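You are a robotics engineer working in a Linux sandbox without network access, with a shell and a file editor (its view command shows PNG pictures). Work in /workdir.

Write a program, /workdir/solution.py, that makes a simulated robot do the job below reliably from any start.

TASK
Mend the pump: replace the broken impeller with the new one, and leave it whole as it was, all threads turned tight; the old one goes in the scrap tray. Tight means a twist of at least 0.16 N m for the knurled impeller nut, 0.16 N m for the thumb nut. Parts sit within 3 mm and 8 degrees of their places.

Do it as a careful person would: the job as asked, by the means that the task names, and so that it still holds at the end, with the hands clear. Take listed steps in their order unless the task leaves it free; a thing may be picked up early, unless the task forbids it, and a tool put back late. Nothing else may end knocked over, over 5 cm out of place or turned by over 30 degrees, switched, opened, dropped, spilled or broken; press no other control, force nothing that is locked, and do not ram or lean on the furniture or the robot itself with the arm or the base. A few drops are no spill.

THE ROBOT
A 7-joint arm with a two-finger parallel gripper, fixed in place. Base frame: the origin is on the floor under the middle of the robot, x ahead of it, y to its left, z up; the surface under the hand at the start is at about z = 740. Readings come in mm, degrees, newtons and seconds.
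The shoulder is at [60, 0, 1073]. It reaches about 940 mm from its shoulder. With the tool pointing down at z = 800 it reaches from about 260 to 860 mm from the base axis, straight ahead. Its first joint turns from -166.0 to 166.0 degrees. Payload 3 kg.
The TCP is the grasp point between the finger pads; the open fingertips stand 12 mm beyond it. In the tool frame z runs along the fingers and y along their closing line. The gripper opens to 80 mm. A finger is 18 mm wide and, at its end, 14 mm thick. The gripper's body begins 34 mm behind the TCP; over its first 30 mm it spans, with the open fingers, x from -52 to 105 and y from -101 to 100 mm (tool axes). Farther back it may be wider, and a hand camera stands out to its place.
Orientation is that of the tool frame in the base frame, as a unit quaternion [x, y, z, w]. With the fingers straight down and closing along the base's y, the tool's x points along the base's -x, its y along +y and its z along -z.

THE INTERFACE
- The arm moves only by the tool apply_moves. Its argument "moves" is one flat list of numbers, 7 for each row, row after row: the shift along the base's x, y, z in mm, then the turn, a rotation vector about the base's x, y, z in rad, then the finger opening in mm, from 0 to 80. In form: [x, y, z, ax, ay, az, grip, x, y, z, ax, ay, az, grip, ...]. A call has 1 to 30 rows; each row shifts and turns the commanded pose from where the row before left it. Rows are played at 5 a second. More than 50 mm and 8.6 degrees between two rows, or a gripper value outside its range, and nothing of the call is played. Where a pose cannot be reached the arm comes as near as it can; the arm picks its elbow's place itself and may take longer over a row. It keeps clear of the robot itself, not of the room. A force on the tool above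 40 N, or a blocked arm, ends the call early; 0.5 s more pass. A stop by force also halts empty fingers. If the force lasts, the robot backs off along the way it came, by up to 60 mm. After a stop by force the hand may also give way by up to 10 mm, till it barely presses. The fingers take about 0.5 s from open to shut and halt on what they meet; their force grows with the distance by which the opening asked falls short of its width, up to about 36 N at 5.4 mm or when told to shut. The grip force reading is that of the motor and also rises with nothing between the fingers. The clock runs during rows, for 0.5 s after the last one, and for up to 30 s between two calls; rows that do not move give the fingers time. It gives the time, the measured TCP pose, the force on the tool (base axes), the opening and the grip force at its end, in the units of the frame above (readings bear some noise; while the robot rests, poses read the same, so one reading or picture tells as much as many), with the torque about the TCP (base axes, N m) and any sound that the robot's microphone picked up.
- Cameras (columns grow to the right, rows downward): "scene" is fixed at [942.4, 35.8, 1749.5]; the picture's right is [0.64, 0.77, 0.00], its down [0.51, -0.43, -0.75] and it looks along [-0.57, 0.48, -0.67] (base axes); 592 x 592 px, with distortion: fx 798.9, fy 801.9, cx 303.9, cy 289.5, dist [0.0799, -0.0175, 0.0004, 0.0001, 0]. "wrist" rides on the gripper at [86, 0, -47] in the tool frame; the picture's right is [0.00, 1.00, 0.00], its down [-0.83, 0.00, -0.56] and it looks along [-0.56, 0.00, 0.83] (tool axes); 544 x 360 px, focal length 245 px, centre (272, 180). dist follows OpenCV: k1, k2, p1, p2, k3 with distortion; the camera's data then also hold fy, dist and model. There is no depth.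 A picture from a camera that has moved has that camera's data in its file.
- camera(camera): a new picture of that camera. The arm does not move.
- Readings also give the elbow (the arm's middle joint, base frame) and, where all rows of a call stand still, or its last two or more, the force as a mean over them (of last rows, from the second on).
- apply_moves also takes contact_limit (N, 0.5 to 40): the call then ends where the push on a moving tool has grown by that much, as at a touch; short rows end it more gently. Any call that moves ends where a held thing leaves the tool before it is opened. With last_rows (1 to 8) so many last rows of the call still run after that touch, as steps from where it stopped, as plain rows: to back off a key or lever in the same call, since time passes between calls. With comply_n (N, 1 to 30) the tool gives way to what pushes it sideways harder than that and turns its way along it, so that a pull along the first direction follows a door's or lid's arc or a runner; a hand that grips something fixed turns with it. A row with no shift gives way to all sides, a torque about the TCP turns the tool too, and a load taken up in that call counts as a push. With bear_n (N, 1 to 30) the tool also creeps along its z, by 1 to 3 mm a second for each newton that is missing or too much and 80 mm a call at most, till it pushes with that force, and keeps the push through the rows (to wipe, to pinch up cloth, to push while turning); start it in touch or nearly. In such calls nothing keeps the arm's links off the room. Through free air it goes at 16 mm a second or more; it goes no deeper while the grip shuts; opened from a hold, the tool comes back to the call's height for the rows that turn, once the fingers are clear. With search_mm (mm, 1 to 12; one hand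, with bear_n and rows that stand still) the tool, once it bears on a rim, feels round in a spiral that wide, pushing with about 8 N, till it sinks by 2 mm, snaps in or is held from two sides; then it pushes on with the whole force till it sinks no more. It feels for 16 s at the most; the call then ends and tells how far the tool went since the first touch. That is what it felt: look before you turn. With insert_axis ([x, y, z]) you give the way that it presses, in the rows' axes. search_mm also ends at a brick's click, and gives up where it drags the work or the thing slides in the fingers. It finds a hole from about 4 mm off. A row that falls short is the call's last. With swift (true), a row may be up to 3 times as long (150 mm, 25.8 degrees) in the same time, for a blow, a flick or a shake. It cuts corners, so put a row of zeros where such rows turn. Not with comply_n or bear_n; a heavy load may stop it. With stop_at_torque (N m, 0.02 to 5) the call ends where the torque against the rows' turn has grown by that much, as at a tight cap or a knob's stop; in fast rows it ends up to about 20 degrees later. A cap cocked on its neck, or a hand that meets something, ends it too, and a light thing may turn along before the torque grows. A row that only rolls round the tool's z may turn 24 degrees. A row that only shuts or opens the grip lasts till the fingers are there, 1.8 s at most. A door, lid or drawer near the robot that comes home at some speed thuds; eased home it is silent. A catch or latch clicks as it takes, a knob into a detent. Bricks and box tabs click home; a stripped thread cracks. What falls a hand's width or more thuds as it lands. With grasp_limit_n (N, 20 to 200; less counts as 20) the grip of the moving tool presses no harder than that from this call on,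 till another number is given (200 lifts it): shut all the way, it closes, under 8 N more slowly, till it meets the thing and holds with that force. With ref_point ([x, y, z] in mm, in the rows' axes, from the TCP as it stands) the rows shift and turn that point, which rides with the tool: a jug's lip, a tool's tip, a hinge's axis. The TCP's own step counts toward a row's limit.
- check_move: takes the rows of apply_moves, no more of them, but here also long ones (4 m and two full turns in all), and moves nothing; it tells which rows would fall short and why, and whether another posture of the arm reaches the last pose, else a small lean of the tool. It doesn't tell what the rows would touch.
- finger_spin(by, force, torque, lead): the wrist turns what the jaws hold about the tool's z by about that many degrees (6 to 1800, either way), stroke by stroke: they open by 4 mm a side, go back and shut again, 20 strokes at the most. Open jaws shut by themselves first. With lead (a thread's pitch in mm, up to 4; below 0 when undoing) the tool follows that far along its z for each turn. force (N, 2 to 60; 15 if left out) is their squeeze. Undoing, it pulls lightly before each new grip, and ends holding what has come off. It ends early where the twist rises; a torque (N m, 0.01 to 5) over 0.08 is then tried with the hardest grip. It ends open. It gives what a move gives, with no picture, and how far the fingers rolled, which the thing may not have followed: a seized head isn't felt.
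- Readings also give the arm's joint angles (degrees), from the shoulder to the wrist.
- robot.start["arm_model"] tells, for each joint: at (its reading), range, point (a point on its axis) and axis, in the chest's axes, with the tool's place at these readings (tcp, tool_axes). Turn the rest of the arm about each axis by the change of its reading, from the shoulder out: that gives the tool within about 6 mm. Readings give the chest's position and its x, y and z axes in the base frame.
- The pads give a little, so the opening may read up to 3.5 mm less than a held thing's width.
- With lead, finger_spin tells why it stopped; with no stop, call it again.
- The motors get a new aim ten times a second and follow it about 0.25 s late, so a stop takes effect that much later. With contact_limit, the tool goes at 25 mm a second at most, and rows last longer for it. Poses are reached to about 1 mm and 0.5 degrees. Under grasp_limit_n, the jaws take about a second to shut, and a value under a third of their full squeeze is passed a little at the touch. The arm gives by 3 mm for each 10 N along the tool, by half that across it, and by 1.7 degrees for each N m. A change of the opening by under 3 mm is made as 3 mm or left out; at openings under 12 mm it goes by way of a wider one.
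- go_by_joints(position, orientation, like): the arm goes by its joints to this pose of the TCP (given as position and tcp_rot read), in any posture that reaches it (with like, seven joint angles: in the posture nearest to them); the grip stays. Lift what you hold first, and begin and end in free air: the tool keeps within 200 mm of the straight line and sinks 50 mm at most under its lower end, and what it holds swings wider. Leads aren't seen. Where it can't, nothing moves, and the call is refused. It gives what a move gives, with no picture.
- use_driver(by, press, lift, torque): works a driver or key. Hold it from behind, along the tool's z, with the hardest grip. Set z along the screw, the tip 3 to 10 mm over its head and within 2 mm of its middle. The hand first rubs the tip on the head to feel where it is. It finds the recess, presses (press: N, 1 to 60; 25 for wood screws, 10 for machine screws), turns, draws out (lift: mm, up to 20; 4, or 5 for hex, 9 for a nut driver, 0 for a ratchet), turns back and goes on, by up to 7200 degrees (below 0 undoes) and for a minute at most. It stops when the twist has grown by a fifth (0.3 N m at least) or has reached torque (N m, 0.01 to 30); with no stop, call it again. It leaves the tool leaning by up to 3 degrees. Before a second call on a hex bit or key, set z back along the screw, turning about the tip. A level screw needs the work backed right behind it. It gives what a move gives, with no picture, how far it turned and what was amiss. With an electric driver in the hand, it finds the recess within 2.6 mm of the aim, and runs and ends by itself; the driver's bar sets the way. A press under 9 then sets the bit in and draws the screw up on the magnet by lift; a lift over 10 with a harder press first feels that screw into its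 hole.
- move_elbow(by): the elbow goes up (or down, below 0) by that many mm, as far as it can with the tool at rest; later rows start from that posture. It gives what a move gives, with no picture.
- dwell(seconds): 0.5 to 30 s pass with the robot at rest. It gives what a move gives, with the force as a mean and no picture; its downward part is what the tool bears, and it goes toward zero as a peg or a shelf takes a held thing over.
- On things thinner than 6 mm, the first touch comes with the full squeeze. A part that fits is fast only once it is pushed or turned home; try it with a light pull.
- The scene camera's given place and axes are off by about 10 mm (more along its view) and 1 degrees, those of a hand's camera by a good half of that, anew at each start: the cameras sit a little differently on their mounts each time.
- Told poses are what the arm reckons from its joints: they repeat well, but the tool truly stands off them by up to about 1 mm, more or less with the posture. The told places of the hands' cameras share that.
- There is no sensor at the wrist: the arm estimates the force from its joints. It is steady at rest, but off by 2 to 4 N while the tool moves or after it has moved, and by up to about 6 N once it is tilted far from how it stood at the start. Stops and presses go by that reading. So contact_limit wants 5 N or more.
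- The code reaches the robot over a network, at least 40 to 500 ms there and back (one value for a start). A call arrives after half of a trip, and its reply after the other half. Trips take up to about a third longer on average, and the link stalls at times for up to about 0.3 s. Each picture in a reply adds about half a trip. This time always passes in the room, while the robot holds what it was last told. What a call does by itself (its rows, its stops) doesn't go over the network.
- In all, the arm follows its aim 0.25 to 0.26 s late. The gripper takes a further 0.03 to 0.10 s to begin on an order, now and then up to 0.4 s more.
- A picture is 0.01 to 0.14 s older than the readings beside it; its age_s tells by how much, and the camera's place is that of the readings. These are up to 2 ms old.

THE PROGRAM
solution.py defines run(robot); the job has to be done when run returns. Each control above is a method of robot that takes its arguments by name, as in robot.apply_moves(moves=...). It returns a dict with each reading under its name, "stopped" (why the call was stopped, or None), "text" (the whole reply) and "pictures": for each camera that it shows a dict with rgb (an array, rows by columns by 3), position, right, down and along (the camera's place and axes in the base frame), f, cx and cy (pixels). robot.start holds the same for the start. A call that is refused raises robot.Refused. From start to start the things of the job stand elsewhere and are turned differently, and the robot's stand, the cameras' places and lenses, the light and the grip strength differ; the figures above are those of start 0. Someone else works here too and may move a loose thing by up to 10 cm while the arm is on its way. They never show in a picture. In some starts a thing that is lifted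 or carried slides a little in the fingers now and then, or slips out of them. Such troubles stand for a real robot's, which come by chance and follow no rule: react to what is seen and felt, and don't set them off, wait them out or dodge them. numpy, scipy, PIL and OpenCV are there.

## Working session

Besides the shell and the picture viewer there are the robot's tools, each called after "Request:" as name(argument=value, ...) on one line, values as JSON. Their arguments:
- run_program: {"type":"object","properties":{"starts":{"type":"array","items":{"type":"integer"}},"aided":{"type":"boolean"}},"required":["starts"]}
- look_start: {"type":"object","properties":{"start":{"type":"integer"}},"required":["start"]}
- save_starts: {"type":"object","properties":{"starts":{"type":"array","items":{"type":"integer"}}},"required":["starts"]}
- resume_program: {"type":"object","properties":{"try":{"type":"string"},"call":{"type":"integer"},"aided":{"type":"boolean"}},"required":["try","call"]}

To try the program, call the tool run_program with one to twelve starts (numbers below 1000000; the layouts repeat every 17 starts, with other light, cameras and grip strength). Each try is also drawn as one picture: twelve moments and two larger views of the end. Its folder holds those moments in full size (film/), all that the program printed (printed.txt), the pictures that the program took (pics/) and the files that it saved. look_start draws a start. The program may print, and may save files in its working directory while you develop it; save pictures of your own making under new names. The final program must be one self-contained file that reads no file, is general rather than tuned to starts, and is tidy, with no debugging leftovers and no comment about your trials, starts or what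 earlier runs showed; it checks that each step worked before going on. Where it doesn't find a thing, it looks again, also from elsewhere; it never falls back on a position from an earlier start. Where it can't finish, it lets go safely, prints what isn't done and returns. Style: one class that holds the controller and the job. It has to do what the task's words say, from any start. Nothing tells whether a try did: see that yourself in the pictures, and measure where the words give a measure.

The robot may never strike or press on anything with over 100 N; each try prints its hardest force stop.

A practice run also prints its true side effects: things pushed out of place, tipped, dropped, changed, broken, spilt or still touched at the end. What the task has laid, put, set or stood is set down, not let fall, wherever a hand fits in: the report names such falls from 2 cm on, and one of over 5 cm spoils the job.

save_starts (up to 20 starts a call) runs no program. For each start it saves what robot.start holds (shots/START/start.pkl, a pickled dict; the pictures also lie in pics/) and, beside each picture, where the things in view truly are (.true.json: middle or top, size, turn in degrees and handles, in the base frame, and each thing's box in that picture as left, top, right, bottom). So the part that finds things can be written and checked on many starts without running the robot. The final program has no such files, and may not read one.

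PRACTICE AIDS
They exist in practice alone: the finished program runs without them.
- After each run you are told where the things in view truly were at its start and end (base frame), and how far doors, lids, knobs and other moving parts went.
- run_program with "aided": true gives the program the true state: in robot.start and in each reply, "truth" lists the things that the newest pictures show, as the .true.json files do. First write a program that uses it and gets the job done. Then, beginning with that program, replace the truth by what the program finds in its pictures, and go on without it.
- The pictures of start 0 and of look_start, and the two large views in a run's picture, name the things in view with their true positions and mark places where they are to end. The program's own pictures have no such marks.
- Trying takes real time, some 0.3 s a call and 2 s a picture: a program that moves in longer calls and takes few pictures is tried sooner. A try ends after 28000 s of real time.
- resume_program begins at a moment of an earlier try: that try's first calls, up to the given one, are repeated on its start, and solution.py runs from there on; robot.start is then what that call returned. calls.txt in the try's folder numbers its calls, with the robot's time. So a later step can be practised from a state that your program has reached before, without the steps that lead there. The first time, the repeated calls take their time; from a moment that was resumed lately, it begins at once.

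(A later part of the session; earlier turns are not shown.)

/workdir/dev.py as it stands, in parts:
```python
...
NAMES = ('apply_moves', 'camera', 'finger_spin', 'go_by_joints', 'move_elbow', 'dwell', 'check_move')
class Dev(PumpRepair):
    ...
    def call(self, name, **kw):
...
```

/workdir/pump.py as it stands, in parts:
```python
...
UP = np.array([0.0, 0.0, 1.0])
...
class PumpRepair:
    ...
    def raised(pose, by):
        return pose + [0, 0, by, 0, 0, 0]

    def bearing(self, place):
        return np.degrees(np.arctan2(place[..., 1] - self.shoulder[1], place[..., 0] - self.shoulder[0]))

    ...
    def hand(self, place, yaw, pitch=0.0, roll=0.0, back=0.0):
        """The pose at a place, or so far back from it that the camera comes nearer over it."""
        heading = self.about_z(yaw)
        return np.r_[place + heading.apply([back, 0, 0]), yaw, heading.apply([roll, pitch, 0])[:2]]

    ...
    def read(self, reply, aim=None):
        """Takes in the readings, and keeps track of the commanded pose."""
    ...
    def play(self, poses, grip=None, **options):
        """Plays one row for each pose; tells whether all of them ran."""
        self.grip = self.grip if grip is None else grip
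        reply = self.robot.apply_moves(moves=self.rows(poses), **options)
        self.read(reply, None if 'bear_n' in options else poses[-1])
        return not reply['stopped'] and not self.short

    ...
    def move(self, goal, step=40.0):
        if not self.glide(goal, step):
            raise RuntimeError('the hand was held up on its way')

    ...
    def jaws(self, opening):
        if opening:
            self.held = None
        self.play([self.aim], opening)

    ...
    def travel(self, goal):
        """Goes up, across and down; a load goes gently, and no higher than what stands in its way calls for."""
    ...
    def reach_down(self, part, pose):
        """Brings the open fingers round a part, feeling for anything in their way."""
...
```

Request:
run_program(starts=[31,32,33,38,39,42,34,36], aided=true)

```text
start 31: the program ran to its end; ended at 638 s after 328 calls; force stops 0; side effects: none; picture: runs/043_start31/film.png
truly, at the start (base frame, mm): new impeller middle [361.0, 593.0, 753.0], turned -104.0 degrees; suction plate middle [200.0, 715.0, 815.0], turned 0.0 degrees; strainer cage middle [200.0, 715.0, 831.0], turned 0.0 degrees; thumb nut middle [200.0, 769.0, 845.0], turned 0.0 degrees; thumb nut middle [153.0, 688.0, 845.0], turned 0.0 degrees; thumb nut middle [247.0, 688.0, 845.0], turned 0.0 degrees; scrap top [401.0, 781.0, 744.0], turned 21.0 degrees
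truly, at the end (base frame, mm): new impeller middle [200.0, 715.0, 800.0], turned -120.0 degrees; suction plate middle [-163.0, 651.0, 749.0], turned 0.0 degrees; strainer cage middle [2.0, 665.0, 761.0], turned 0.0 degrees; knurled impeller nut middle [257.0, 581.0, 747.0], turned 93.0 degrees; thumb nut middle [89.0, 576.0, 747.0], turned 22.0 degrees; thumb nut middle [161.0, 556.0, 747.0], turned 42.0 degrees; thumb nut middle [462.0, 630.0, 747.0], turned 83.0 degrees; broken impeller middle [396.0, 770.0, 757.0], turned -12.0 degrees; scrap top [401.0, 781.0, 744.0], turned 21.0 degrees; leaflet middle [175.0, 1002.0, 873.0], turned 7.0 degrees; scrap tray middle [401.0, 781.0, 755.0], turned 21.0 degrees
489 TROUBLE the impeller nut slipped out of the fingers
509 SCAN impeller nut L39 True r146 z6 tilt1 | true err [-1.4, -0.0, -1.8] tilt 0
The pump is mended, and the broken impeller lies in the scrap tray.
t 638.2 pics 52 calls 328

start 32: the program ran to its end; ended at 664 s after 324 calls; force stops 0; side effects: none; picture: runs/043_start32/film.png
truly, at the start (base frame, mm): new impeller middle [291.0, 583.0, 753.0], turned -8.0 degrees; suction plate middle [150.0, 665.0, 815.0], turned 0.0 degrees; strainer cage middle [150.0, 665.0, 831.0], turned 0.0 degrees; thumb nut middle [150.0, 719.0, 845.0], turned 0.0 degrees; thumb nut middle [103.0, 638.0, 845.0], turned 0.0 degrees; thumb nut middle [197.0, 638.0, 845.0], turned 0.0 degrees; scrap top [375.0, 769.0, 744.0], turned 16.0 degrees
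truly, at the end (base frame, mm): new impeller middle [150.0, 665.0, 800.0], turned -60.0 degrees; suction plate middle [441.0, 576.0, 749.0], turned 0.0 degrees; strainer cage middle [-44.0, 616.0, 761.0], turned 0.0 degrees; knurled impeller nut middle [42.0, 515.0, 747.0], turned 87.0 degrees; thumb nut middle [-7.0, 735.0, 747.0], turned -58.0 degrees; thumb nut middle [-166.0, 656.0, 747.0], turned 123.0 degrees; thumb nut middle [356.0, 642.0, 747.0], turned -173.0 degrees; broken impeller middle [371.0, 758.0, 757.0], turned -14.0 degrees; scrap top [375.0, 769.0, 744.0], turned 16.0 degrees; leaflet middle [95.0, 981.0, 873.0], turned 6.0 degrees; scrap tray middle [375.0, 769.0, 755.0], turned 16.0 degrees
The pump is mended, and the broken impeller lies in the scrap tray.
t 663.6 pics 49 calls 324

start 33: the program ran to its end; ended at 574 s after 325 calls; force stops 0; side effects: none; picture: runs/043_start33/film.png
truly, at the start (base frame, mm): new impeller middle [161.0, 476.0, 753.0], turned 87.0 degrees; suction plate middle [150.0, 615.0, 815.0], turned 0.0 degrees; strainer cage middle [150.0, 615.0, 831.0], turned 0.0 degrees; thumb nut middle [150.0, 669.0, 845.0], turned 0.0 degrees; thumb nut middle [103.0, 588.0, 845.0], turned 0.0 degrees; thumb nut middle [197.0, 588.0, 845.0], turned 0.0 degrees; scrap top [389.0, 662.0, 744.0], turned -99.0 degrees; scrap tray middle [389.0, 662.0, 755.0], turned -99.0 degrees
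truly, at the end (base frame, mm): new impeller middle [150.0, 615.0, 800.0], turned 60.0 degrees; suction plate middle [321.0, 490.0, 749.0], turned 0.0 degrees; strainer cage middle [-50.0, 586.0, 761.0], turned 0.0 degrees; knurled impeller nut middle [-170.0, 535.0, 747.0], turned 123.0 degrees; thumb nut middle [-175.0, 611.0, 747.0], turned 123.0 degrees; thumb nut middle [25.0, 481.0, 747.0], turned -3.0 degrees; thumb nut middle [460.0, 531.0, 747.0], turned 103.0 degrees; broken impeller middle [390.0, 662.0, 757.0], turned 43.0 degrees; scrap top [389.0, 662.0, 744.0], turned -99.0 degrees; leaflet middle [64.0, 836.0, 873.0], turned -4.0 degrees; scrap tray middle [389.0, 662.0, 755.0], turned -99.0 degrees
The pump is mended, and the broken impeller lies in the scrap tray.
t 573.6 pics 49 calls 325

start 38: the program ran to its end; ended at 760 s after 369 calls; force stops 0; side effects: none; picture: runs/043_start38/film.png
truly, at the start (base frame, mm): new impeller middle [317.0, 569.0, 753.0], turned 128.0 degrees; suction plate middle [150.0, 665.0, 815.0], turned 0.0 degrees; strainer cage middle [150.0, 665.0, 831.0], turned 0.0 degrees; thumb nut middle [150.0, 719.0, 845.0], turned 0.0 degrees; thumb nut middle [103.0, 638.0, 845.0], turned 0.0 degrees; thumb nut middle [197.0, 638.0, 845.0], turned 0.0 degrees; scrap top [384.0, 739.0, 744.0], turned -4.0 degrees
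truly, at the end (base frame, mm): new impeller middle [150.0, 665.0, 800.0], turned 120.0 degrees; suction plate middle [462.0, 560.0, 749.0], turned 0.0 degrees; strainer cage middle [-49.0, 636.0, 761.0], turned 0.0 degrees; knurled impeller nut middle [-62.0, 783.0, 747.0], turned 2.0 degrees; thumb nut middle [-173.0, 650.0, 747.0], turned 122.0 degrees; thumb nut middle [20.0, 530.0, 747.0], turned 54.0 degrees; thumb nut middle [234.0, 510.0, 747.0], turned 82.0 degrees; broken impeller middle [375.0, 726.0, 757.0], turned 166.0 degrees; scrap top [384.0, 739.0, 744.0], turned -4.0 degrees; leaflet middle [248.0, 922.0, 873.0], turned -1.0 degrees; scrap tray middle [384.0, 739.0, 755.0], turned -4.0 degrees
514 TROUBLE the impeller nut slipped out of the fingers
534 SCAN impeller nut L39 True r242 z6 tilt1 | true err [-0.3, -0.4, -1.1] tilt 180
559 SCAN impeller nut L43 True r243 z6 tilt1 | true err [-0.2, 0.1, -1.0] tilt 180
616 slid broken impeller [0.4, 0.0, 30.5, 2.4]
646 TROUBLE the fingers missed the new impeller
666 SCAN new impeller L53 True r230 z13 tilt0 | true err [0.5, -0.4, -0.5] tilt 0
692 SCAN new impeller L57 True r230 z13 tilt0 | true err [0.1, -0.3, -0.5] tilt 0
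The pump is mended, and the broken impeller lies in the scrap tray.
t 759.6 pics 64 calls 369

start 39: the program ran to its end; ended at 635 s after 323 calls; force stops 0; side effects: none; picture: runs/043_start39/film.png
truly, at the start (base frame, mm): new impeller middle [264.0, 509.0, 753.0], turned 27.0 degrees; suction plate middle [100.0, 615.0, 815.0], turned 0.0 degrees; strainer cage middle [100.0, 615.0, 831.0], turned 0.0 degrees; thumb nut middle [100.0, 669.0, 845.0], turned 0.0 degrees; thumb nut middle [53.0, 588.0, 845.0], turned 0.0 degrees; thumb nut middle [147.0, 588.0, 845.0], turned 0.0 degrees; scrap top [295.0, 667.0, 744.0], turned 25.0 degrees; scrap tray middle [295.0, 667.0, 755.0], turned 25.0 degrees
truly, at the end (base frame, mm): new impeller middle [100.0, 615.0, 800.0], turned 0.0 degrees; suction plate middle [409.0, 515.0, 749.0], turned 0.0 degrees; strainer cage middle [-101.0, 640.0, 761.0], turned 0.0 degrees; knurled impeller nut middle [-200.0, 561.0, 747.0], turned 143.0 degrees; thumb nut middle [-55.0, 519.0, 747.0], turned -5.0 degrees; thumb nut middle [-128.0, 515.0, 747.0], turned 120.0 degrees; thumb nut middle [175.0, 456.0, 747.0], turned 82.0 degrees; broken impeller middle [295.0, 668.0, 757.0], turned 71.0 degrees; scrap top [296.0, 668.0, 744.0], turned 25.0 degrees; scrap tray middle [296.0, 668.0, 755.0], turned 25.0 degrees; leaflet middle [15.0, 922.0, 873.0], turned 12.0 degrees
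The pump is mended, and the broken impeller lies in the scrap tray.
t 634.7 pics 49 calls 323

start 42: the program ran to its end; ended at 608 s after 336 calls; force stops 0; side effects: none; picture: runs/043_start42/film.png
truly, at the start (base frame, mm): new impeller middle [257.0, 452.0, 753.0], turned 115.0 degrees; suction plate middle [50.0, 615.0, 815.0], turned 0.0 degrees; strainer cage middle [50.0, 615.0, 831.0], turned 0.0 degrees; thumb nut middle [50.0, 669.0, 845.0], turned 0.0 degrees; thumb nut middle [3.0, 588.0, 845.0], turned 0.0 degrees; thumb nut middle [97.0, 588.0, 845.0], turned 0.0 degrees; scrap top [245.0, 662.0, 744.0], turned -105.0 degrees; scrap tray middle [245.0, 662.0, 755.0], turned -105.0 degrees
truly, at the end (base frame, mm): new impeller middle [50.0, 615.0, 800.0], turned 120.0 degrees; suction plate middle [-121.0, 490.0, 749.0], turned 0.0 degrees; strainer cage middle [-150.0, 645.0, 761.0], turned 0.0 degrees; knurled impeller nut middle [199.0, 531.0, 747.0], turned 104.0 degrees; thumb nut middle [-70.0, 734.0, 747.0], turned -136.0 degrees; thumb nut middle [-236.0, 555.0, 747.0], turned 124.0 degrees; thumb nut middle [384.0, 611.0, 747.0], turned 122.0 degrees; broken impeller middle [241.0, 663.0, 757.0], turned 35.0 degrees; scrap top [245.0, 662.0, 744.0], turned -105.0 degrees; scrap tray middle [245.0, 662.0, 755.0], turned -105.0 degrees; leaflet middle [164.0, 933.0, 873.0], turned -8.0 degrees
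376 TROUBLE the suction plate slipped out of the fingers
548 slid broken impeller [0.9, -0.0, 29.1, -0.3]
The pump is mended, and the broken impeller lies in the scrap tray.
t 608.4 pics 51 calls 336

start 34: the program ran to its end; ended at 659 s after 340 calls; force stops 0; side effects: none; picture: runs/043_start34/film.png
truly, at the start (base frame, mm): new impeller middle [315.0, 517.0, 753.0], turned 45.0 degrees; suction plate middle [200.0, 665.0, 815.0], turned 0.0 degrees; strainer cage middle [200.0, 665.0, 831.0], turned 0.0 degrees; thumb nut middle [200.0, 719.0, 845.0], turned 0.0 degrees; thumb nut middle [153.0, 638.0, 845.0], turned 0.0 degrees; thumb nut middle [247.0, 638.0, 845.0], turned 0.0 degrees; scrap top [395.0, 687.0, 744.0], turned -63.0 degrees
truly, at the end (base frame, mm): new impeller middle [200.0, 665.0, 800.0], turned 60.0 degrees; suction plate middle [-165.0, 650.0, 749.0], turned 0.0 degrees; strainer cage middle [0.0, 636.0, 761.0], turned 0.0 degrees; knurled impeller nut middle [140.0, 500.0, 747.0], turned 42.0 degrees; thumb nut middle [54.0, 750.0, 747.0], turned -78.0 degrees; thumb nut middle [70.0, 530.0, 747.0], turned 60.0 degrees; thumb nut middle [460.0, 554.0, 747.0], turned 82.0 degrees; broken impeller middle [395.0, 686.0, 757.0], turned 64.0 degrees; scrap top [395.0, 687.0, 744.0], turned -63.0 degrees; scrap tray middle [395.0, 687.0, 755.0], turned -63.0 degrees; leaflet middle [288.0, 994.0, 873.0], turned -8.0 degrees
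The pump is mended, and the broken impeller lies in the scrap tray.
t 659.2 pics 49 calls 340

start 36: the program ran to its end; ended at 600 s after 329 calls; force stops 0; side effects: none; picture: runs/043_start36/film.png
truly, at the start (base frame, mm): new impeller middle [182.0, 569.0, 753.0], turned 136.0 degrees; suction plate middle [50.0, 715.0, 815.0], turned 0.0 degrees; strainer cage middle [50.0, 715.0, 831.0], turned 0.0 degrees; thumb nut middle [50.0, 769.0, 845.0], turned 0.0 degrees; thumb nut middle [3.0, 688.0, 845.0], turned 0.0 degrees; thumb nut middle [97.0, 688.0, 845.0], turned 0.0 degrees; scrap top [254.0, 759.0, 744.0], turned -177.0 degrees
truly, at the end (base frame, mm): new impeller middle [50.0, 715.0, 800.0], turned 120.0 degrees; suction plate middle [350.0, 605.0, 749.0], turned 0.0 degrees; strainer cage middle [-140.0, 645.0, 761.0], turned 0.0 degrees; knurled impeller nut middle [-266.0, 661.0, 747.0], turned 104.0 degrees; thumb nut middle [-45.0, 560.0, 747.0], turned 23.0 degrees; thumb nut middle [19.0, 546.0, 747.0], turned -37.0 degrees; thumb nut middle [94.0, 550.0, 747.0], turned 64.0 degrees; broken impeller middle [270.0, 750.0, 757.0], turned 37.0 degrees; scrap top [254.0, 759.0, 744.0], turned -177.0 degrees; leaflet middle [142.0, 1004.0, 873.0], turned 12.0 degrees; scrap tray middle [254.0, 759.0, 755.0], turned -177.0 degrees
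The pump is mended, and the broken impeller lies in the scrap tray.
t 600.1 pics 49 calls 329
```

```bash
cd /workdir && for d in runs/043_*; do echo == $d; grep -A16 '>press_home' $d/log.txt | grep -E "bear_n" | cut -c1-150; done | head -24; echo; grep -H "^ *seat.*tilt 1[0-9][0-9]" runs/04[0-3]_*/log.txt | cut -c1-250 | head -20
```

```text
== runs/043_start31
    #318 621.10 10r [0.0, 0.0, 0.0] a0 g14 {'bear_n': 12} -> (199.10 716.00 840.70) F (-1.30 -3.60 11.80) Tz 0.07 w 14.60 gf 0.30 j3 21.30 
    #319 623.80 10r [0.0, 0.0, 0.0] a0 g14 {'bear_n': 20} -> (199.40 716.40 826.00) F (-1.10 -0.30 17.50) Tz 0.09 w 14.60 gf 0.60 j3 20.90 
    #320 627.50 15r [0.0, 0.0, 0.0] a0 g14 {'bear_n': 28} -> (199.50 716.40 825.90) F (-2.20 -5.50 28.10) Tz 0.08 w 14.60 gf 0.50 j3 21.00 
    #321 629.90 8r [0.0, 0.0, 0.0] a0 g14 {'bear_n': 5} -> (199.50 715.90 826.00) F (-0.10 3.90 5.30) Tz 0.02 w 14.40 gf 0.00 j3 20.90 
== runs/043_start32
    #314 646.00 10r [0.0, 0.0, 0.0] a0 g14 {'bear_n': 12} -> (151.70 664.90 831.80) F (0.10 -2.20 9.20) Tz 0.02 w 14.50 gf 0.00 j3 23.40 
    #315 648.80 10r [0.0, 0.0, 0.0] a0 g14 {'bear_n': 20} -> (151.30 665.70 825.10) F (-0.60 -6.20 19.80) Tz 0.07 w 14.50 gf 0.10 j3 23.00 
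    #316 652.60 15r [0.0, 0.0, 0.0] a0 g14 {'bear_n': 28} -> (151.30 665.70 825.10) F (-0.90 -9.70 27.70) Tz 0.08 w 14.50 gf 0.90 j3 23.00 
    #317 654.90 8r [0.0, 0.0, 0.0] a0 g14 {'bear_n': 5} -> (151.30 665.70 825.20) F (0.00 0.80 4.30) Tz 0.09 w 14.50 gf 0.10 j3 23.10 
== runs/043_start33
    #314 557.40 10r [0.0, 0.0, 0.0] a0 g14 {'bear_n': 12} -> (150.00 614.40 842.20) F (0.90 -1.10 11.40) Tz 0.04 w 14.60 gf 0.50 j3 31.70 
    #315 560.00 10r [0.0, 0.0, 0.0] a0 g14 {'bear_n': 20} -> (149.80 614.80 838.80) F (0.40 -4.40 19.00) Tz 0.12 w 14.60 gf 0.00 j3 31.40 
    #316 563.60 15r [0.0, 0.0, 0.0] a0 g14 {'bear_n': 28} -> (149.90 615.10 825.60) F (1.30 -7.10 28.20) Tz 0.07 w 14.40 gf 0.00 j3 30.50 
    #317 565.90 8r [0.0, 0.0, 0.0] a0 g14 {'bear_n': 5} -> (149.60 614.70 825.70) F (1.40 1.50 5.00) Tz 0.03 w 14.60 gf 0.20 j3 30.50 
== runs/043_start34
    #329 640.30 10r [0.0, 0.0, 0.0] a0 g14 {'bear_n': 12} -> (199.30 665.70 842.50) F (0.60 -4.20 12.50) Tz 0.16 w 14.50 gf 0.30 j3 25.00 
    #330 643.20 10r [0.0, 0.0, 0.0] a0 g14 {'bear_n': 20} -> (199.40 666.20 830.90) F (-2.20 -6.50 15.70) Tz 0.14 w 14.50 gf 0.10 j3 24.60 
    #331 647.00 15r [0.0, 0.0, 0.0] a0 g14 {'bear_n': 28} -> (199.50 666.10 826.20) F (-2.80 -10.80 27.80) Tz 0.24 w 14.50 gf 0.10 j3 24.20 
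    #332 649.50 8r [0.0, 0.0, 0.0] a0 g14 {'bear_n': 5} -> (199.60 666.10 826.20) F (-1.10 -1.00 6.50) Tz 0.28 w 14.30 gf 0.00 j3 24.30 
== runs/043_start36
    #319 583.70 10r [0.0, 0.0, 0.0] a0 g14 {'bear_n': 12} -> (49.90 716.40 833.40) F (-0.40 -0.90 7.70) Tz 0.18 w 14.50 gf 0.60 j3 15.40 
    #320 586.40 10r [0.0, 0.0, 0.0] a0 g14 {'bear_n': 20} -> (50.00 716.10 826.50) F (-1.30 -6.80 20.40) Tz 0.07 w 14.50 gf 0.90 j3 15.30 
    #321 590.00 15r [0.0, 0.0, 0.0] a0 g14 {'bear_n': 28} -> (50.00 716.10 826.40) F (-1.20 -10.50 27.80) Tz 0.08 w 14.50 gf 0.20 j3 15.30 

runs/040_start6/log.txt:  seat impeller nut False ([0.2, -0.1, 0.2, 0.1, 0.6] 0.51) d [-108.5, 124.8, -74.7] truth [-59.0, 739.0, 740.0] yaw 49.0 tilt 180 err [0.3, 0.9, 0.0]
runs/040_start6/log.txt:  seat impeller nut True ([0.1, -0.1, 0.9] 0.88) d [0.0, 0.1, -0.1] truth [50.0, 615.0, 814.0] yaw -58.0 tilt 180 err [-0.1, 0.2, 0.7]
runs/041_start1/log.txt:  seat thumb nut 3 True ([0.0, 0.1, -0.2] 0.96) d [0.4, 0.1, 0.3] truth [47.0, 588.0, 838.0] yaw 65.0 tilt 180 err [-1.0, -0.4, -0.2]
runs/041_start1/log.txt:  seat thumb nut 1 False ([0.0, -0.1, -0.4] 0.95) d [93.2, 3.5, -97.6] truth [47.0, 588.0, 838.0] yaw 65.0 tilt 180 err [45.1, 84.4, -98.1]
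runs/041_start12/log.txt:  seat thumb nut 3 False ([0.1, 0.1, 0.5, 0.4, -0.0] 0.95) d [59.2, -5.6, -98.0] truth [291.0, 544.0, 740.0] yaw 91.0 tilt 180 err [-34.9, -12.1, -0.3]
runs/041_start12/log.txt:  seat strainer cage False ([-0.2, 0.2, -0.4, 0.1, -0.6] 0.65) d [-110.9, -15.9, -70.0] truth [-84.0, 586.0, 739.5] yaw 154.0 tilt 180 err [123.3, -37.2, 0.2]
runs/041_start12/log.txt:  seat strainer cage False ([0.0, 0.0, 0.0, -0.0, 0.1] 0.78) d [-233.5, 20.9, -55.4] truth [-84.0, 586.0, 739.5] yaw 154.0 tilt 180 err [0.7, -0.4, 14.8]
runs/041_start12/log.txt:  seat strainer cage False ([-0.1, 0.0, 0.2, 0.0, -0.5] 0.61) d [-233.0, 21.5, -56.3] truth [-84.0, 586.0, 739.5] yaw 154.0 tilt 180 err [1.2, 0.2, 13.9]
runs/041_start12/log.txt:  seat strainer cage False ([0.1, -0.1, 0.1, 0.2, 0.2] 0.76) d [-233.5, 20.9, -55.5] truth [-84.0, 586.0, 739.5] yaw 154.0 tilt 180 err [0.8, -0.3, 14.7]
runs/041_start12/log.txt:  seat strainer cage False ([0.1, -0.1, 0.0, 0.1, 0.2] 0.77) d [-233.6, 20.9, -55.4] truth [-84.0, 586.0, 739.5] yaw 154.0 tilt 180 err [0.7, -0.3, 14.8]
runs/041_start12/log.txt:  seat strainer cage False ([0.2, -0.1, 0.1, 0.3, 0.6] 0.77) d [-233.5, 20.8, -55.4] truth [-84.0, 586.0, 739.5] yaw 154.0 tilt 180 err [0.7, -0.4, 14.8]
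runs/041_start12/log.txt:  seat strainer cage False ([-0.0, 0.0, 0.2, -0.3, -0.4] 0.64) d [-233.1, 21.2, -56.3] truth [-84.0, 586.0, 739.5] yaw 154.0 tilt 180 err [1.1, -0.0, 13.9]
runs/041_start12/log.txt:  seat strainer cage False ([-0.0, -0.0, -0.0, 0.1, -0.0] 0.78) d [-233.5, 21.1, -55.5] truth [-84.0, 586.0, 739.5] yaw 154.0 tilt 180 err [0.8, -0.2, 14.7]
runs/041_start12/log.txt:  seat strainer cage False ([-0.1, -0.1, 0.0, 0.1, -0.1] 0.75) d [-233.5, 20.9, -55.6] truth [-84.0, 586.0, 739.5] yaw 154.0 tilt 180 err [0.7, -0.4, 14.6]
runs/041_start15/log.txt:  seat thumb nut 1 False ([-0.3, -0.1, 0.1, 0.5, 0.0] 0.99) d [-107.4, -22.6, -98.0] truth [22.0, 726.0, 740.0] yaw -27.0 tilt 180 err [20.0, -30.0, -0.3]
runs/041_start15/log.txt:  seat broken impeller False ([-0.1, -0.1, -0.0, -1.0, -0.0] 0.41) d [110.4, 32.7, -47.0] truth [382.0, 697.0, 740.5] yaw 171.0 tilt 180 err [-122.0, 0.2, -0.8]
runs/041_start15/log.txt:  seat new impeller False ([-0.0, -0.2, -0.6] 0.31) d [35.0, -20.9, -47.0] truth [230.0, 534.0, 740.5] yaw 109.0 tilt 180 err [-45.4, 109.6, -0.8]
runs/041_start15/log.txt:  seat thumb nut 1 False ([-0.0, -0.1, -0.6] 0.93) d [-127.6, 6.6, -97.8] truth [22.0, 726.0, 740.0] yaw -27.0 tilt 180 err [-0.1, -0.8, -0.1]
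runs/041_start15/log.txt:  seat thumb nut 1 True ([0.0, 0.1, -0.3] 0.96) d [0.4, 0.0, -0.3] truth [150.0, 719.0, 838.0] yaw 156.0 tilt 180 err [-0.1, -0.4, -0.6]
runs/041_start3/log.txt:  seat broken impeller False ([0.0, 0.0, 0.0] 0.17) d [111.1, 100.9, -19.7] truth [311.0, 816.0, 740.5] yaw -106.0 tilt 180 err [0.0, -0.2, 27.2]
```

```bash
cd /workdir && cp pump.py pump_v4.py && cp pump.py solution.py && python3 -c "import solution" && grep -nE "open\(|pickle|truth|print\(" solution.py
```

```text
1367:                print(f'Stopped: {trouble}. Not done: ' + '; '.join(title for title, _ in steps) + '.')
1371:            print('Not done: taking the hand clear.')
1373:            print('The pump is mended, and the broken impeller lies in the scrap tray.')
```

Request:
run_program(starts=[100,101,102,103,104,105,106,107,108,109,110,111], aided=false)

```text
start 100: the program ran to its end; ended at 1237 s after 623 calls; force stops 0; side effects: none; picture: runs/044_start100/film.png
truly, at the start (base frame, mm): new impeller middle [291.0, 583.0, 753.0], turned -8.0 degrees; suction plate middle [150.0, 665.0, 815.0], turned 0.0 degrees; strainer cage middle [150.0, 665.0, 831.0], turned 0.0 degrees; thumb nut middle [150.0, 719.0, 845.0], turned 0.0 degrees; thumb nut middle [103.0, 638.0, 845.0], turned 0.0 degrees; thumb nut middle [197.0, 638.0, 845.0], turned 0.0 degrees; scrap top [375.0, 769.0, 744.0], turned 16.0 degrees
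truly, at the end (base frame, mm): suction plate middle [150.0, 666.0, 815.0], turned 0.0 degrees; strainer cage middle [150.0, 665.0, 831.0], turned 0.0 degrees; thumb nut middle [150.0, 719.0, 845.0], turned 97.0 degrees; thumb nut middle [103.0, 638.0, 845.0], turned 102.0 degrees; thumb nut middle [197.0, 638.0, 845.0], turned 115.0 degrees; broken impeller middle [371.0, 757.0, 757.0], turned -12.0 degrees; scrap top [375.0, 769.0, 744.0], turned 16.0 degrees; leaflet middle [95.0, 981.0, 873.0], turned 6.0 degrees; scrap tray middle [375.0, 769.0, 755.0], turned 16.0 degrees
The pump is mended, and the broken impeller lies in the scrap tray.

start 101: the program ran to its end; ended at 1403 s after 676 calls; force stops 0; side effects: none; picture: runs/044_start101/film.png
truly, at the start (base frame, mm): new impeller middle [161.0, 476.0, 753.0], turned 87.0 degrees; suction plate middle [150.0, 615.0, 815.0], turned 0.0 degrees; strainer cage middle [150.0, 615.0, 831.0], turned 0.0 degrees; thumb nut middle [150.0, 669.0, 845.0], turned 0.0 degrees; thumb nut middle [103.0, 588.0, 845.0], turned 0.0 degrees; thumb nut middle [197.0, 588.0, 845.0], turned 0.0 degrees; scrap top [389.0, 662.0, 744.0], turned -99.0 degrees
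truly, at the end (base frame, mm): suction plate middle [149.0, 615.0, 815.0], turned 0.0 degrees; strainer cage middle [150.0, 615.0, 831.0], turned -1.0 degrees; thumb nut middle [150.0, 669.0, 845.0], turned 112.0 degrees; thumb nut middle [103.0, 588.0, 845.0], turned 101.0 degrees; thumb nut middle [197.0, 588.0, 845.0], turned 113.0 degrees; broken impeller middle [389.0, 662.0, 757.0], turned 44.0 degrees; scrap top [389.0, 662.0, 744.0], turned -99.0 degrees; leaflet middle [64.0, 836.0, 873.0], turned -4.0 degrees; scrap tray middle [389.0, 662.0, 755.0], turned -99.0 degrees
The pump is mended, and the broken impeller lies in the scrap tray.

start 102: the program ran to its end; ended at 1387 s after 642 calls; force stops 1, the hardest at 40 N; side effects: none; picture: runs/044_start102/film.png
truly, at the start (base frame, mm): new impeller middle [315.0, 517.0, 753.0], turned 45.0 degrees; suction plate middle [200.0, 665.0, 815.0], turned 0.0 degrees; strainer cage middle [200.0, 665.0, 831.0], turned 0.0 degrees; thumb nut middle [200.0, 719.0, 845.0], turned 0.0 degrees; thumb nut middle [153.0, 638.0, 845.0], turned 0.0 degrees; thumb nut middle [247.0, 638.0, 845.0], turned 0.0 degrees; scrap top [395.0, 687.0, 744.0], turned -63.0 degrees
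truly, at the end (base frame, mm): suction plate middle [200.0, 665.0, 815.0], turned 0.0 degrees; strainer cage middle [200.0, 665.0, 831.0], turned 0.0 degrees; thumb nut middle [200.0, 719.0, 845.0], turned 109.0 degrees; thumb nut middle [153.0, 638.0, 845.0], turned 112.0 degrees; thumb nut middle [247.0, 638.0, 845.0], turned 111.0 degrees; broken impeller middle [395.0, 688.0, 757.0], turned 64.0 degrees; scrap top [395.0, 687.0, 744.0], turned -63.0 degrees; scrap tray middle [395.0, 687.0, 755.0], turned -63.0 degrees; leaflet middle [288.0, 994.0, 873.0], turned -8.0 degrees
The pump is mended, and the broken impeller lies in the scrap tray.

start 103: the program ran to its end; ended at 1389 s after 667 calls; force stops 1, the hardest at 40 N; side effects: none; picture: runs/044_start103/film.png
truly, at the start (base frame, mm): new impeller middle [336.0, 539.0, 753.0], turned -78.0 degrees; suction plate middle [0.0, 615.0, 815.0], turned 0.0 degrees; strainer cage middle [0.0, 615.0, 831.0], turned 0.0 degrees; thumb nut middle [0.0, 669.0, 845.0], turned 0.0 degrees; thumb nut middle [-47.0, 588.0, 845.0], turned 0.0 degrees; thumb nut middle [47.0, 588.0, 845.0], turned 0.0 degrees; scrap top [186.0, 565.0, 744.0], turned -19.0 degrees; scrap tray middle [186.0, 565.0, 755.0], turned -19.0 degrees
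truly, at the end (base frame, mm): suction plate middle [-1.0, 615.0, 815.0], turned 0.0 degrees; strainer cage middle [0.0, 615.0, 831.0], turned 0.0 degrees; thumb nut middle [0.0, 669.0, 845.0], turned 106.0 degrees; thumb nut middle [-47.0, 588.0, 845.0], turned 107.0 degrees; thumb nut middle [47.0, 588.0, 845.0], turned 121.0 degrees; broken impeller middle [184.0, 566.0, 757.0], turned -103.0 degrees; scrap top [186.0, 565.0, 744.0], turned -19.0 degrees; leaflet middle [103.0, 870.0, 873.0], turned 8.0 degrees; scrap tray middle [186.0, 565.0, 755.0], turned -19.0 degrees
The pump is mended, and the broken impeller lies in the scrap tray.

start 104: the program ran to its end; ended at 1228 s after 612 calls; force stops 0; side effects: none; picture: runs/044_start104/film.png
truly, at the start (base frame, mm): new impeller middle [182.0, 569.0, 753.0], turned 136.0 degrees; suction plate middle [50.0, 715.0, 815.0], turned 0.0 degrees; strainer cage middle [50.0, 715.0, 831.0], turned 0.0 degrees; thumb nut middle [50.0, 769.0, 845.0], turned 0.0 degrees; thumb nut middle [3.0, 688.0, 845.0], turned 0.0 degrees; thumb nut middle [97.0, 688.0, 845.0], turned 0.0 degrees; scrap top [254.0, 759.0, 744.0], turned -177.0 degrees; scrap tray middle [254.0, 759.0, 755.0], turned -177.0 degrees
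truly, at the end (base frame, mm): suction plate middle [50.0, 715.0, 815.0], turned 0.0 degrees; strainer cage middle [50.0, 715.0, 831.0], turned 0.0 degrees; thumb nut middle [50.0, 769.0, 845.0], turned 51.0 degrees; thumb nut middle [3.0, 688.0, 845.0], turned 96.0 degrees; thumb nut middle [97.0, 688.0, 845.0], turned 112.0 degrees; broken impeller middle [252.0, 750.0, 757.0], turned 36.0 degrees; scrap top [254.0, 759.0, 744.0], turned -177.0 degrees; leaflet middle [142.0, 1004.0, 873.0], turned 12.0 degrees; scrap tray middle [254.0, 759.0, 755.0], turned -177.0 degrees
The pump is mended, and the broken impeller lies in the scrap tray.

start 105: the program ran to its end; ended at 1252 s after 627 calls; force stops 2, the hardest at 40 N; side effects: none; picture: runs/044_start105/film.png
truly, at the start (base frame, mm): new impeller middle [393.0, 600.0, 753.0], turned 91.0 degrees; suction plate middle [200.0, 715.0, 815.0], turned 0.0 degrees; strainer cage middle [200.0, 715.0, 831.0], turned 0.0 degrees; thumb nut middle [200.0, 769.0, 845.0], turned 0.0 degrees; thumb nut middle [153.0, 688.0, 845.0], turned 0.0 degrees; thumb nut middle [247.0, 688.0, 845.0], turned 0.0 degrees; scrap top [396.0, 786.0, 744.0], turned -29.0 degrees
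truly, at the end (base frame, mm): suction plate middle [201.0, 716.0, 815.0], turned 0.0 degrees; strainer cage middle [201.0, 716.0, 831.0], turned 0.0 degrees; thumb nut middle [200.0, 769.0, 845.0], turned 112.0 degrees; thumb nut middle [153.0, 688.0, 845.0], turned 96.0 degrees; thumb nut middle [247.0, 688.0, 845.0], turned 113.0 degrees; broken impeller middle [388.0, 774.0, 757.0], turned 147.0 degrees; scrap top [396.0, 786.0, 744.0], turned -29.0 degrees; scrap tray middle [396.0, 786.0, 755.0], turned -29.0 degrees; leaflet middle [335.0, 1036.0, 873.0], turned 1.0 degrees
The pump is mended, and the broken impeller lies in the scrap tray.

start 106: the program ran to its end; ended at 1505 s after 645 calls; force stops 0; side effects: none; picture: runs/044_start106/film.png
truly, at the start (base frame, mm): new impeller middle [317.0, 569.0, 753.0], turned 128.0 degrees; suction plate middle [150.0, 665.0, 815.0], turned 0.0 degrees; strainer cage middle [150.0, 665.0, 831.0], turned 0.0 degrees; thumb nut middle [150.0, 719.0, 845.0], turned 0.0 degrees; thumb nut middle [103.0, 638.0, 845.0], turned 0.0 degrees; thumb nut middle [197.0, 638.0, 845.0], turned 0.0 degrees; scrap top [384.0, 739.0, 744.0], turned -4.0 degrees
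truly, at the end (base frame, mm): suction plate middle [150.0, 666.0, 815.0], turned 0.0 degrees; strainer cage middle [150.0, 665.0, 831.0], turned 0.0 degrees; thumb nut middle [150.0, 719.0, 845.0], turned 112.0 degrees; thumb nut middle [103.0, 638.0, 845.0], turned 105.0 degrees; thumb nut middle [197.0, 638.0, 845.0], turned 114.0 degrees; broken impeller middle [381.0, 728.0, 757.0], turned 26.0 degrees; scrap top [384.0, 739.0, 744.0], turned -4.0 degrees; leaflet middle [248.0, 922.0, 873.0], turned -1.0 degrees; scrap tray middle [384.0, 739.0, 755.0], turned -4.0 degrees
The pump is mended, and the broken impeller lies in the scrap tray.

start 107: the program ran to its end; ended at 1241 s after 626 calls; force stops 1, the hardest at 40 N; side effects: none; picture: runs/044_start107/film.png
truly, at the start (base frame, mm): new impeller middle [264.0, 509.0, 753.0], turned 27.0 degrees; suction plate middle [100.0, 615.0, 815.0], turned 0.0 degrees; strainer cage middle [100.0, 615.0, 831.0], turned 0.0 degrees; thumb nut middle [100.0, 669.0, 845.0], turned 0.0 degrees; thumb nut middle [53.0, 588.0, 845.0], turned 0.0 degrees; thumb nut middle [147.0, 588.0, 845.0], turned 0.0 degrees; scrap top [295.0, 667.0, 744.0], turned 25.0 degrees; scrap tray middle [295.0, 667.0, 755.0], turned 25.0 degrees
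truly, at the end (base frame, mm): suction plate middle [100.0, 615.0, 815.0], turned 0.0 degrees; strainer cage middle [101.0, 616.0, 831.0], turned 0.0 degrees; thumb nut middle [100.0, 669.0, 845.0], turned 107.0 degrees; thumb nut middle [53.0, 588.0, 845.0], turned 108.0 degrees; thumb nut middle [147.0, 588.0, 845.0], turned 108.0 degrees; broken impeller middle [295.0, 668.0, 757.0], turned 71.0 degrees; scrap top [296.0, 668.0, 744.0], turned 25.0 degrees; leaflet middle [15.0, 922.0, 873.0], turned 12.0 degrees; scrap tray middle [296.0, 668.0, 755.0], turned 25.0 degrees
The pump is mended, and the broken impeller lies in the scrap tray.

start 108: the program ran to its end; ended at 1288 s after 628 calls; force stops 0; side effects: none; picture: runs/044_start108/film.png
truly, at the start (base frame, mm): new impeller middle [124.0, 760.0, 753.0], turned 17.0 degrees; suction plate middle [50.0, 615.0, 815.0], turned 0.0 degrees; strainer cage middle [50.0, 615.0, 831.0], turned 0.0 degrees; thumb nut middle [50.0, 669.0, 845.0], turned 0.0 degrees; thumb nut middle [3.0, 588.0, 845.0], turned 0.0 degrees; thumb nut middle [97.0, 588.0, 845.0], turned 0.0 degrees; scrap top [292.0, 619.0, 744.0], turned 121.0 degrees; scrap tray middle [292.0, 619.0, 755.0], turned 121.0 degrees
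truly, at the end (base frame, mm): suction plate middle [50.0, 616.0, 815.0], turned 0.0 degrees; strainer cage middle [50.0, 616.0, 831.0], turned 0.0 degrees; thumb nut middle [50.0, 669.0, 845.0], turned 105.0 degrees; thumb nut middle [3.0, 588.0, 845.0], turned 109.0 degrees; thumb nut middle [97.0, 588.0, 845.0], turned 106.0 degrees; broken impeller middle [292.0, 619.0, 757.0], turned 69.0 degrees; scrap top [292.0, 619.0, 744.0], turned 121.0 degrees; leaflet middle [141.0, 951.0, 873.0], turned -2.0 degrees; scrap tray middle [292.0, 619.0, 755.0], turned 121.0 degrees
The pump is mended, and the broken impeller lies in the scrap tray.

start 109: the program ran to its end; ended at 1460 s after 649 calls; force stops 0; side effects: none; picture: runs/044_start109/film.png
truly, at the start (base frame, mm): new impeller middle [244.0, 584.0, 753.0], turned 44.0 degrees; suction plate middle [150.0, 715.0, 815.0], turned 0.0 degrees; strainer cage middle [150.0, 715.0, 831.0], turned 0.0 degrees; thumb nut middle [150.0, 769.0, 845.0], turned 0.0 degrees; thumb nut middle [103.0, 688.0, 845.0], turned 0.0 degrees; thumb nut middle [197.0, 688.0, 845.0], turned 0.0 degrees; scrap top [352.0, 743.0, 744.0], turned -21.0 degrees
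truly, at the end (base frame, mm): suction plate middle [150.0, 715.0, 815.0], turned 0.0 degrees; strainer cage middle [150.0, 716.0, 831.0], turned 0.0 degrees; thumb nut middle [150.0, 769.0, 845.0], turned 113.0 degrees; thumb nut middle [103.0, 688.0, 845.0], turned 164.0 degrees; thumb nut middle [197.0, 688.0, 845.0], turned 113.0 degrees; broken impeller middle [346.0, 733.0, 757.0], turned 8.0 degrees; scrap top [352.0, 743.0, 744.0], turned -21.0 degrees; leaflet middle [198.0, 1029.0, 873.0], turned 4.0 degrees; scrap tray middle [352.0, 743.0, 755.0], turned -21.0 degrees
The pump is mended, and the broken impeller lies in the scrap tray.

start 110: the program ran to its end; ended at 1263 s after 617 calls; force stops 0; side effects: none; picture: runs/044_start110/film.png
truly, at the start (base frame, mm): new impeller middle [257.0, 452.0, 753.0], turned 115.0 degrees; suction plate middle [50.0, 615.0, 815.0], turned 0.0 degrees; strainer cage middle [50.0, 615.0, 831.0], turned 0.0 degrees; thumb nut middle [50.0, 669.0, 845.0], turned 0.0 degrees; thumb nut middle [3.0, 588.0, 845.0], turned 0.0 degrees; thumb nut middle [97.0, 588.0, 845.0], turned 0.0 degrees; scrap top [245.0, 662.0, 744.0], turned -105.0 degrees
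truly, at the end (base frame, mm): suction plate middle [50.0, 616.0, 815.0], turned 0.0 degrees; strainer cage middle [50.0, 615.0, 831.0], turned 1.0 degrees; thumb nut middle [50.0, 669.0, 845.0], turned 125.0 degrees; thumb nut middle [3.0, 588.0, 845.0], turned 116.0 degrees; thumb nut middle [97.0, 588.0, 845.0], turned 113.0 degrees; broken impeller middle [243.0, 663.0, 757.0], turned 34.0 degrees; scrap top [245.0, 662.0, 744.0], turned -105.0 degrees; scrap tray middle [245.0, 662.0, 755.0], turned -105.0 degrees; leaflet middle [164.0, 933.0, 873.0], turned -8.0 degrees
The pump is mended, and the broken impeller lies in the scrap tray.

start 111: the program ran to its end; ended at 1386 s after 681 calls; force stops 0; side effects: none; picture: runs/044_start111/film.png
truly, at the start (base frame, mm): new impeller middle [411.0, 507.0, 753.0], turned 38.0 degrees; suction plate middle [470.0, 329.0, 815.0], turned -45.0 degrees; strainer cage middle [470.0, 329.0, 831.0], turned -45.0 degrees; thumb nut middle [508.0, 367.0, 845.0], turned -45.0 degrees; thumb nut middle [418.0, 343.0, 845.0], turned -45.0 degrees; thumb nut middle [484.0, 277.0, 845.0], turned -45.0 degrees; scrap top [695.0, 106.0, 744.0], turned 20.0 degrees
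truly, at the end (base frame, mm): suction plate middle [470.0, 329.0, 815.0], turned -45.0 degrees; strainer cage middle [470.0, 329.0, 831.0], turned -45.0 degrees; thumb nut middle [508.0, 367.0, 845.0], turned 64.0 degrees; thumb nut middle [418.0, 343.0, 845.0], turned 64.0 degrees; thumb nut middle [484.0, 277.0, 845.0], turned 133.0 degrees; broken impeller middle [694.0, 109.0, 757.0], turned -30.0 degrees; scrap top [695.0, 106.0, 744.0], turned 20.0 degrees; leaflet middle [715.0, 468.0, 873.0], turned -53.0 degrees; scrap tray middle [695.0, 106.0, 755.0], turned 20.0 degrees
The pump is mended, and the broken impeller lies in the scrap tray.
```

```bash
cd /workdir && ls runs/044_start104 && head -5 runs/044_start104/calls.txt | cut -c1-300 && grep -n finger_spin runs/044_start104/calls.txt | cut -c1-300; cat tq.py
```

```text
calls.txt
film
film.png
pics
printed.txt
solution.py
1 0.1 s camera
2 2.4 s go_by_joints
3 4.0 s apply_moves
4 4.1 s camera
5 7.2 s apply_moves
366:366 691.6 s finger_spin
464:464 873.2 s finger_spin
517:517 999.7 s finger_spin
569:569 1131.4 s finger_spin
581:581 1159.8 s finger_spin
591:591 1187.2 s finger_spin
605:605 1217.8 s finger_spin
import re,sys,glob
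for d in sorted(glob.glob('runs/%s_start*'%sys.argv[1])):
    log=open(d+'/log.txt').read(); out=[]
    for m in re.finditer(r'>torque_down (.*)\n((?: {4,}.*\n)+)',log):
        spins=re.findall(r'finger_spin.*Tz (\S+) .*?j3 \S+ (.*)',m[2]); tz=re.findall(r'a-1\d\d g0 .*Tz (\S+) w (\S+)',m[2])
        out.append('%s:%d/%s'%(m[1][-1],len(spins),tz[-1][0] if tz else '?'))
    seats=re.findall(r'seat (thumb nut \d|impeller nut|new impeller|suction plate|strainer cage) True .* d \[\S+, \S+, (\S+)\]',log)
    print(d[5:],' '.join(out),'|',' '.join(s[1] for s in seats[-7:]))
```

View /workdir/runs/044_start104/film.png

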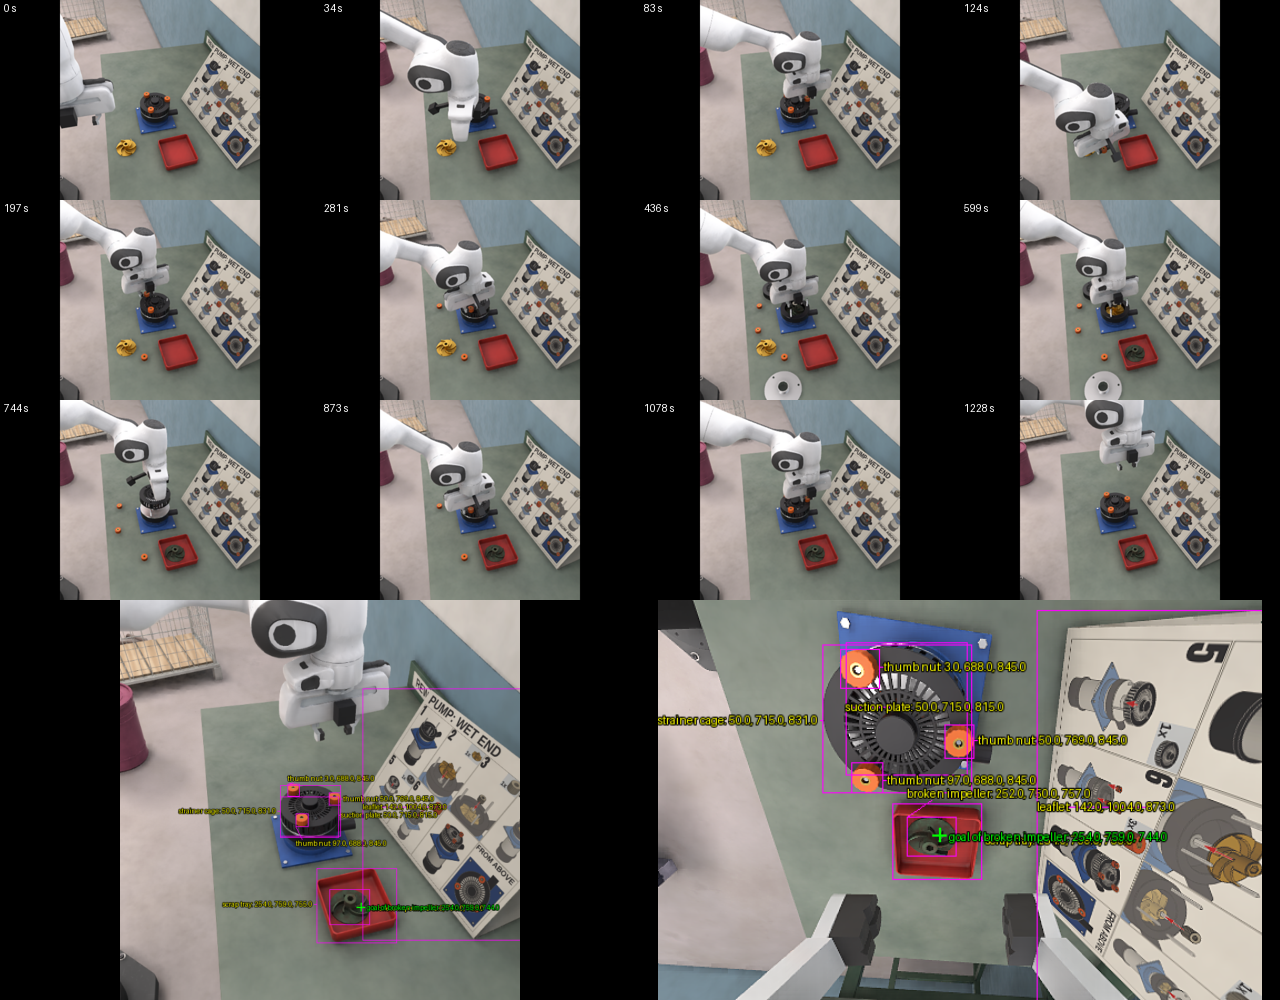

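```bash
cd /workdir && grep -hv -E "^[0-9]+ [0-9.]+ s [a-z_]+$" runs/044_*/calls.txt | head; tail -2 runs/044_start109/calls.txt runs/044_start104/calls.txt runs/044_start111/calls.txt 2>/dev/null || for s in 104 109 111; do tail -n 1 runs/044_start$s/calls.txt; done
cat > meas.py <<'P'
import base64, zlib
START = %r
def run(robot):
    start = pickle.loads(zlib.decompress(base64.b64decode(START)))
    d = Dev(Record(start=start, Refused=robot.Refused, **{n: getattr(robot, n) for n in NAMES}))
    d.read(d.robot.dwell(seconds=0.5))
    def nuts():
        d.call('camera', camera='scene'); a = list(d.truth); d.call('camera', camera='wrist')
        out = {}
        for t in a + list(d.truth):
            if 'thumb' in t['name'] and 'centre' in t: out[tuple(np.round(t['centre'][:2], -1))] = t
        return list(out.values())
    home = d.aim.copy()
    before = nuts(); print('before', [(t['centre'], t['yaw'], t.get('tilt')) for t in before])
    for t, part in zip(before, d.nuts):
        part.seat = np.array(t['centre'], float) - [0, 0, 7]
        d.grip = part.opening
        pose = d.hand(part.seat + part.hold * UP, d.bearing(part.seat) + 50)
        d.travel(d.raised(pose, 30)); d.reach_down(part, pose); d.jaws(0)
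        d.read(d.robot.dwell(seconds=1)); zero = d.reply['ft_torque'][2]; out = []
        for k in range(8):
            d.play([d.aim - [0, 0, 0, 1.5, 0, 0]] * 3); out.append(round(d.reply['ft_torque'][2] - zero, 2))
        print(t['centre'], 'twist', out)
        d.jaws(part.opening); d.move(d.raised(d.aim, 40))
    d.travel(home)
    print('after', [(t['centre'], t['yaw'], t.get('tilt')) for t in nuts()])
P
python3 - <<'P'
import base64,zlib
s=open('meas.py').read() % base64.b64encode(zlib.compress(open('shots/0/start.pkl','rb').read())).decode()
open('solution.py','w').write(open('pump.py').read()+open('dev.py').read()+s)
P
python3 -c "import solution"
```

```text
612 1227.8 s apply_moves
649 1460.1 s apply_moves
681 1386.4 s apply_moves
```

Request:
resume_program(try="044_start109", call=649, aided=true)

```text
start 109: the program ran to its end; ended at 1544 s after 62 calls; force stops 0; side effects: none; picture: runs/045_start109/film.png
truly, at the start (base frame, mm): new impeller middle [244.0, 584.0, 753.0], turned 44.0 degrees; suction plate middle [150.0, 715.0, 815.0], turned 0.0 degrees; strainer cage middle [150.0, 715.0, 831.0], turned 0.0 degrees; thumb nut middle [150.0, 769.0, 845.0], turned 0.0 degrees; thumb nut middle [103.0, 688.0, 845.0], turned 0.0 degrees; thumb nut middle [197.0, 688.0, 845.0], turned 0.0 degrees; scrap top [352.0, 743.0, 744.0], turned -21.0 degrees
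truly, at the end (base frame, mm): suction plate middle [150.0, 715.0, 815.0], turned 0.0 degrees; strainer cage middle [150.0, 716.0, 831.0], turned 0.0 degrees; thumb nut middle [150.0, 769.0, 845.0], turned 112.0 degrees; thumb nut middle [103.0, 688.0, 845.0], turned 163.0 degrees; thumb nut middle [197.0, 688.0, 845.0], turned 112.0 degrees; broken impeller middle [346.0, 733.0, 757.0], turned 8.0 degrees; scrap top [352.0, 743.0, 744.0], turned -21.0 degrees; leaflet middle [198.0, 1029.0, 873.0], turned 4.0 degrees; scrap tray middle [352.0, 743.0, 755.0], turned -21.0 degrees
before [([150.0, 769.0, 845.0], 113.0, 0), ([103.0, 688.0, 845.0], 164.0, 0), ([197.0, 688.0, 845.0], 113.0, 0)]
[150.0, 769.0, 845.0] twist [0.1, 0.09, 0.35, 0.2, 0.41, 0.27, 0.45, 0.42]
[103.0, 688.0, 845.0] twist [0.0, 0.03, 0.09, 0.02, 0.12, -0.02, 0.26, 0.19]
[197.0, 688.0, 845.0] twist [0.13, 0.05, 0.27, 0.24, 0.19, 0.16, 0.07, 0.22]
after [([150.0, 769.0, 845.0], 112.0, 0), ([103.0, 688.0, 845.0], 163.0, 0), ([197.0, 688.0, 845.0], 112.0, 0)]
```

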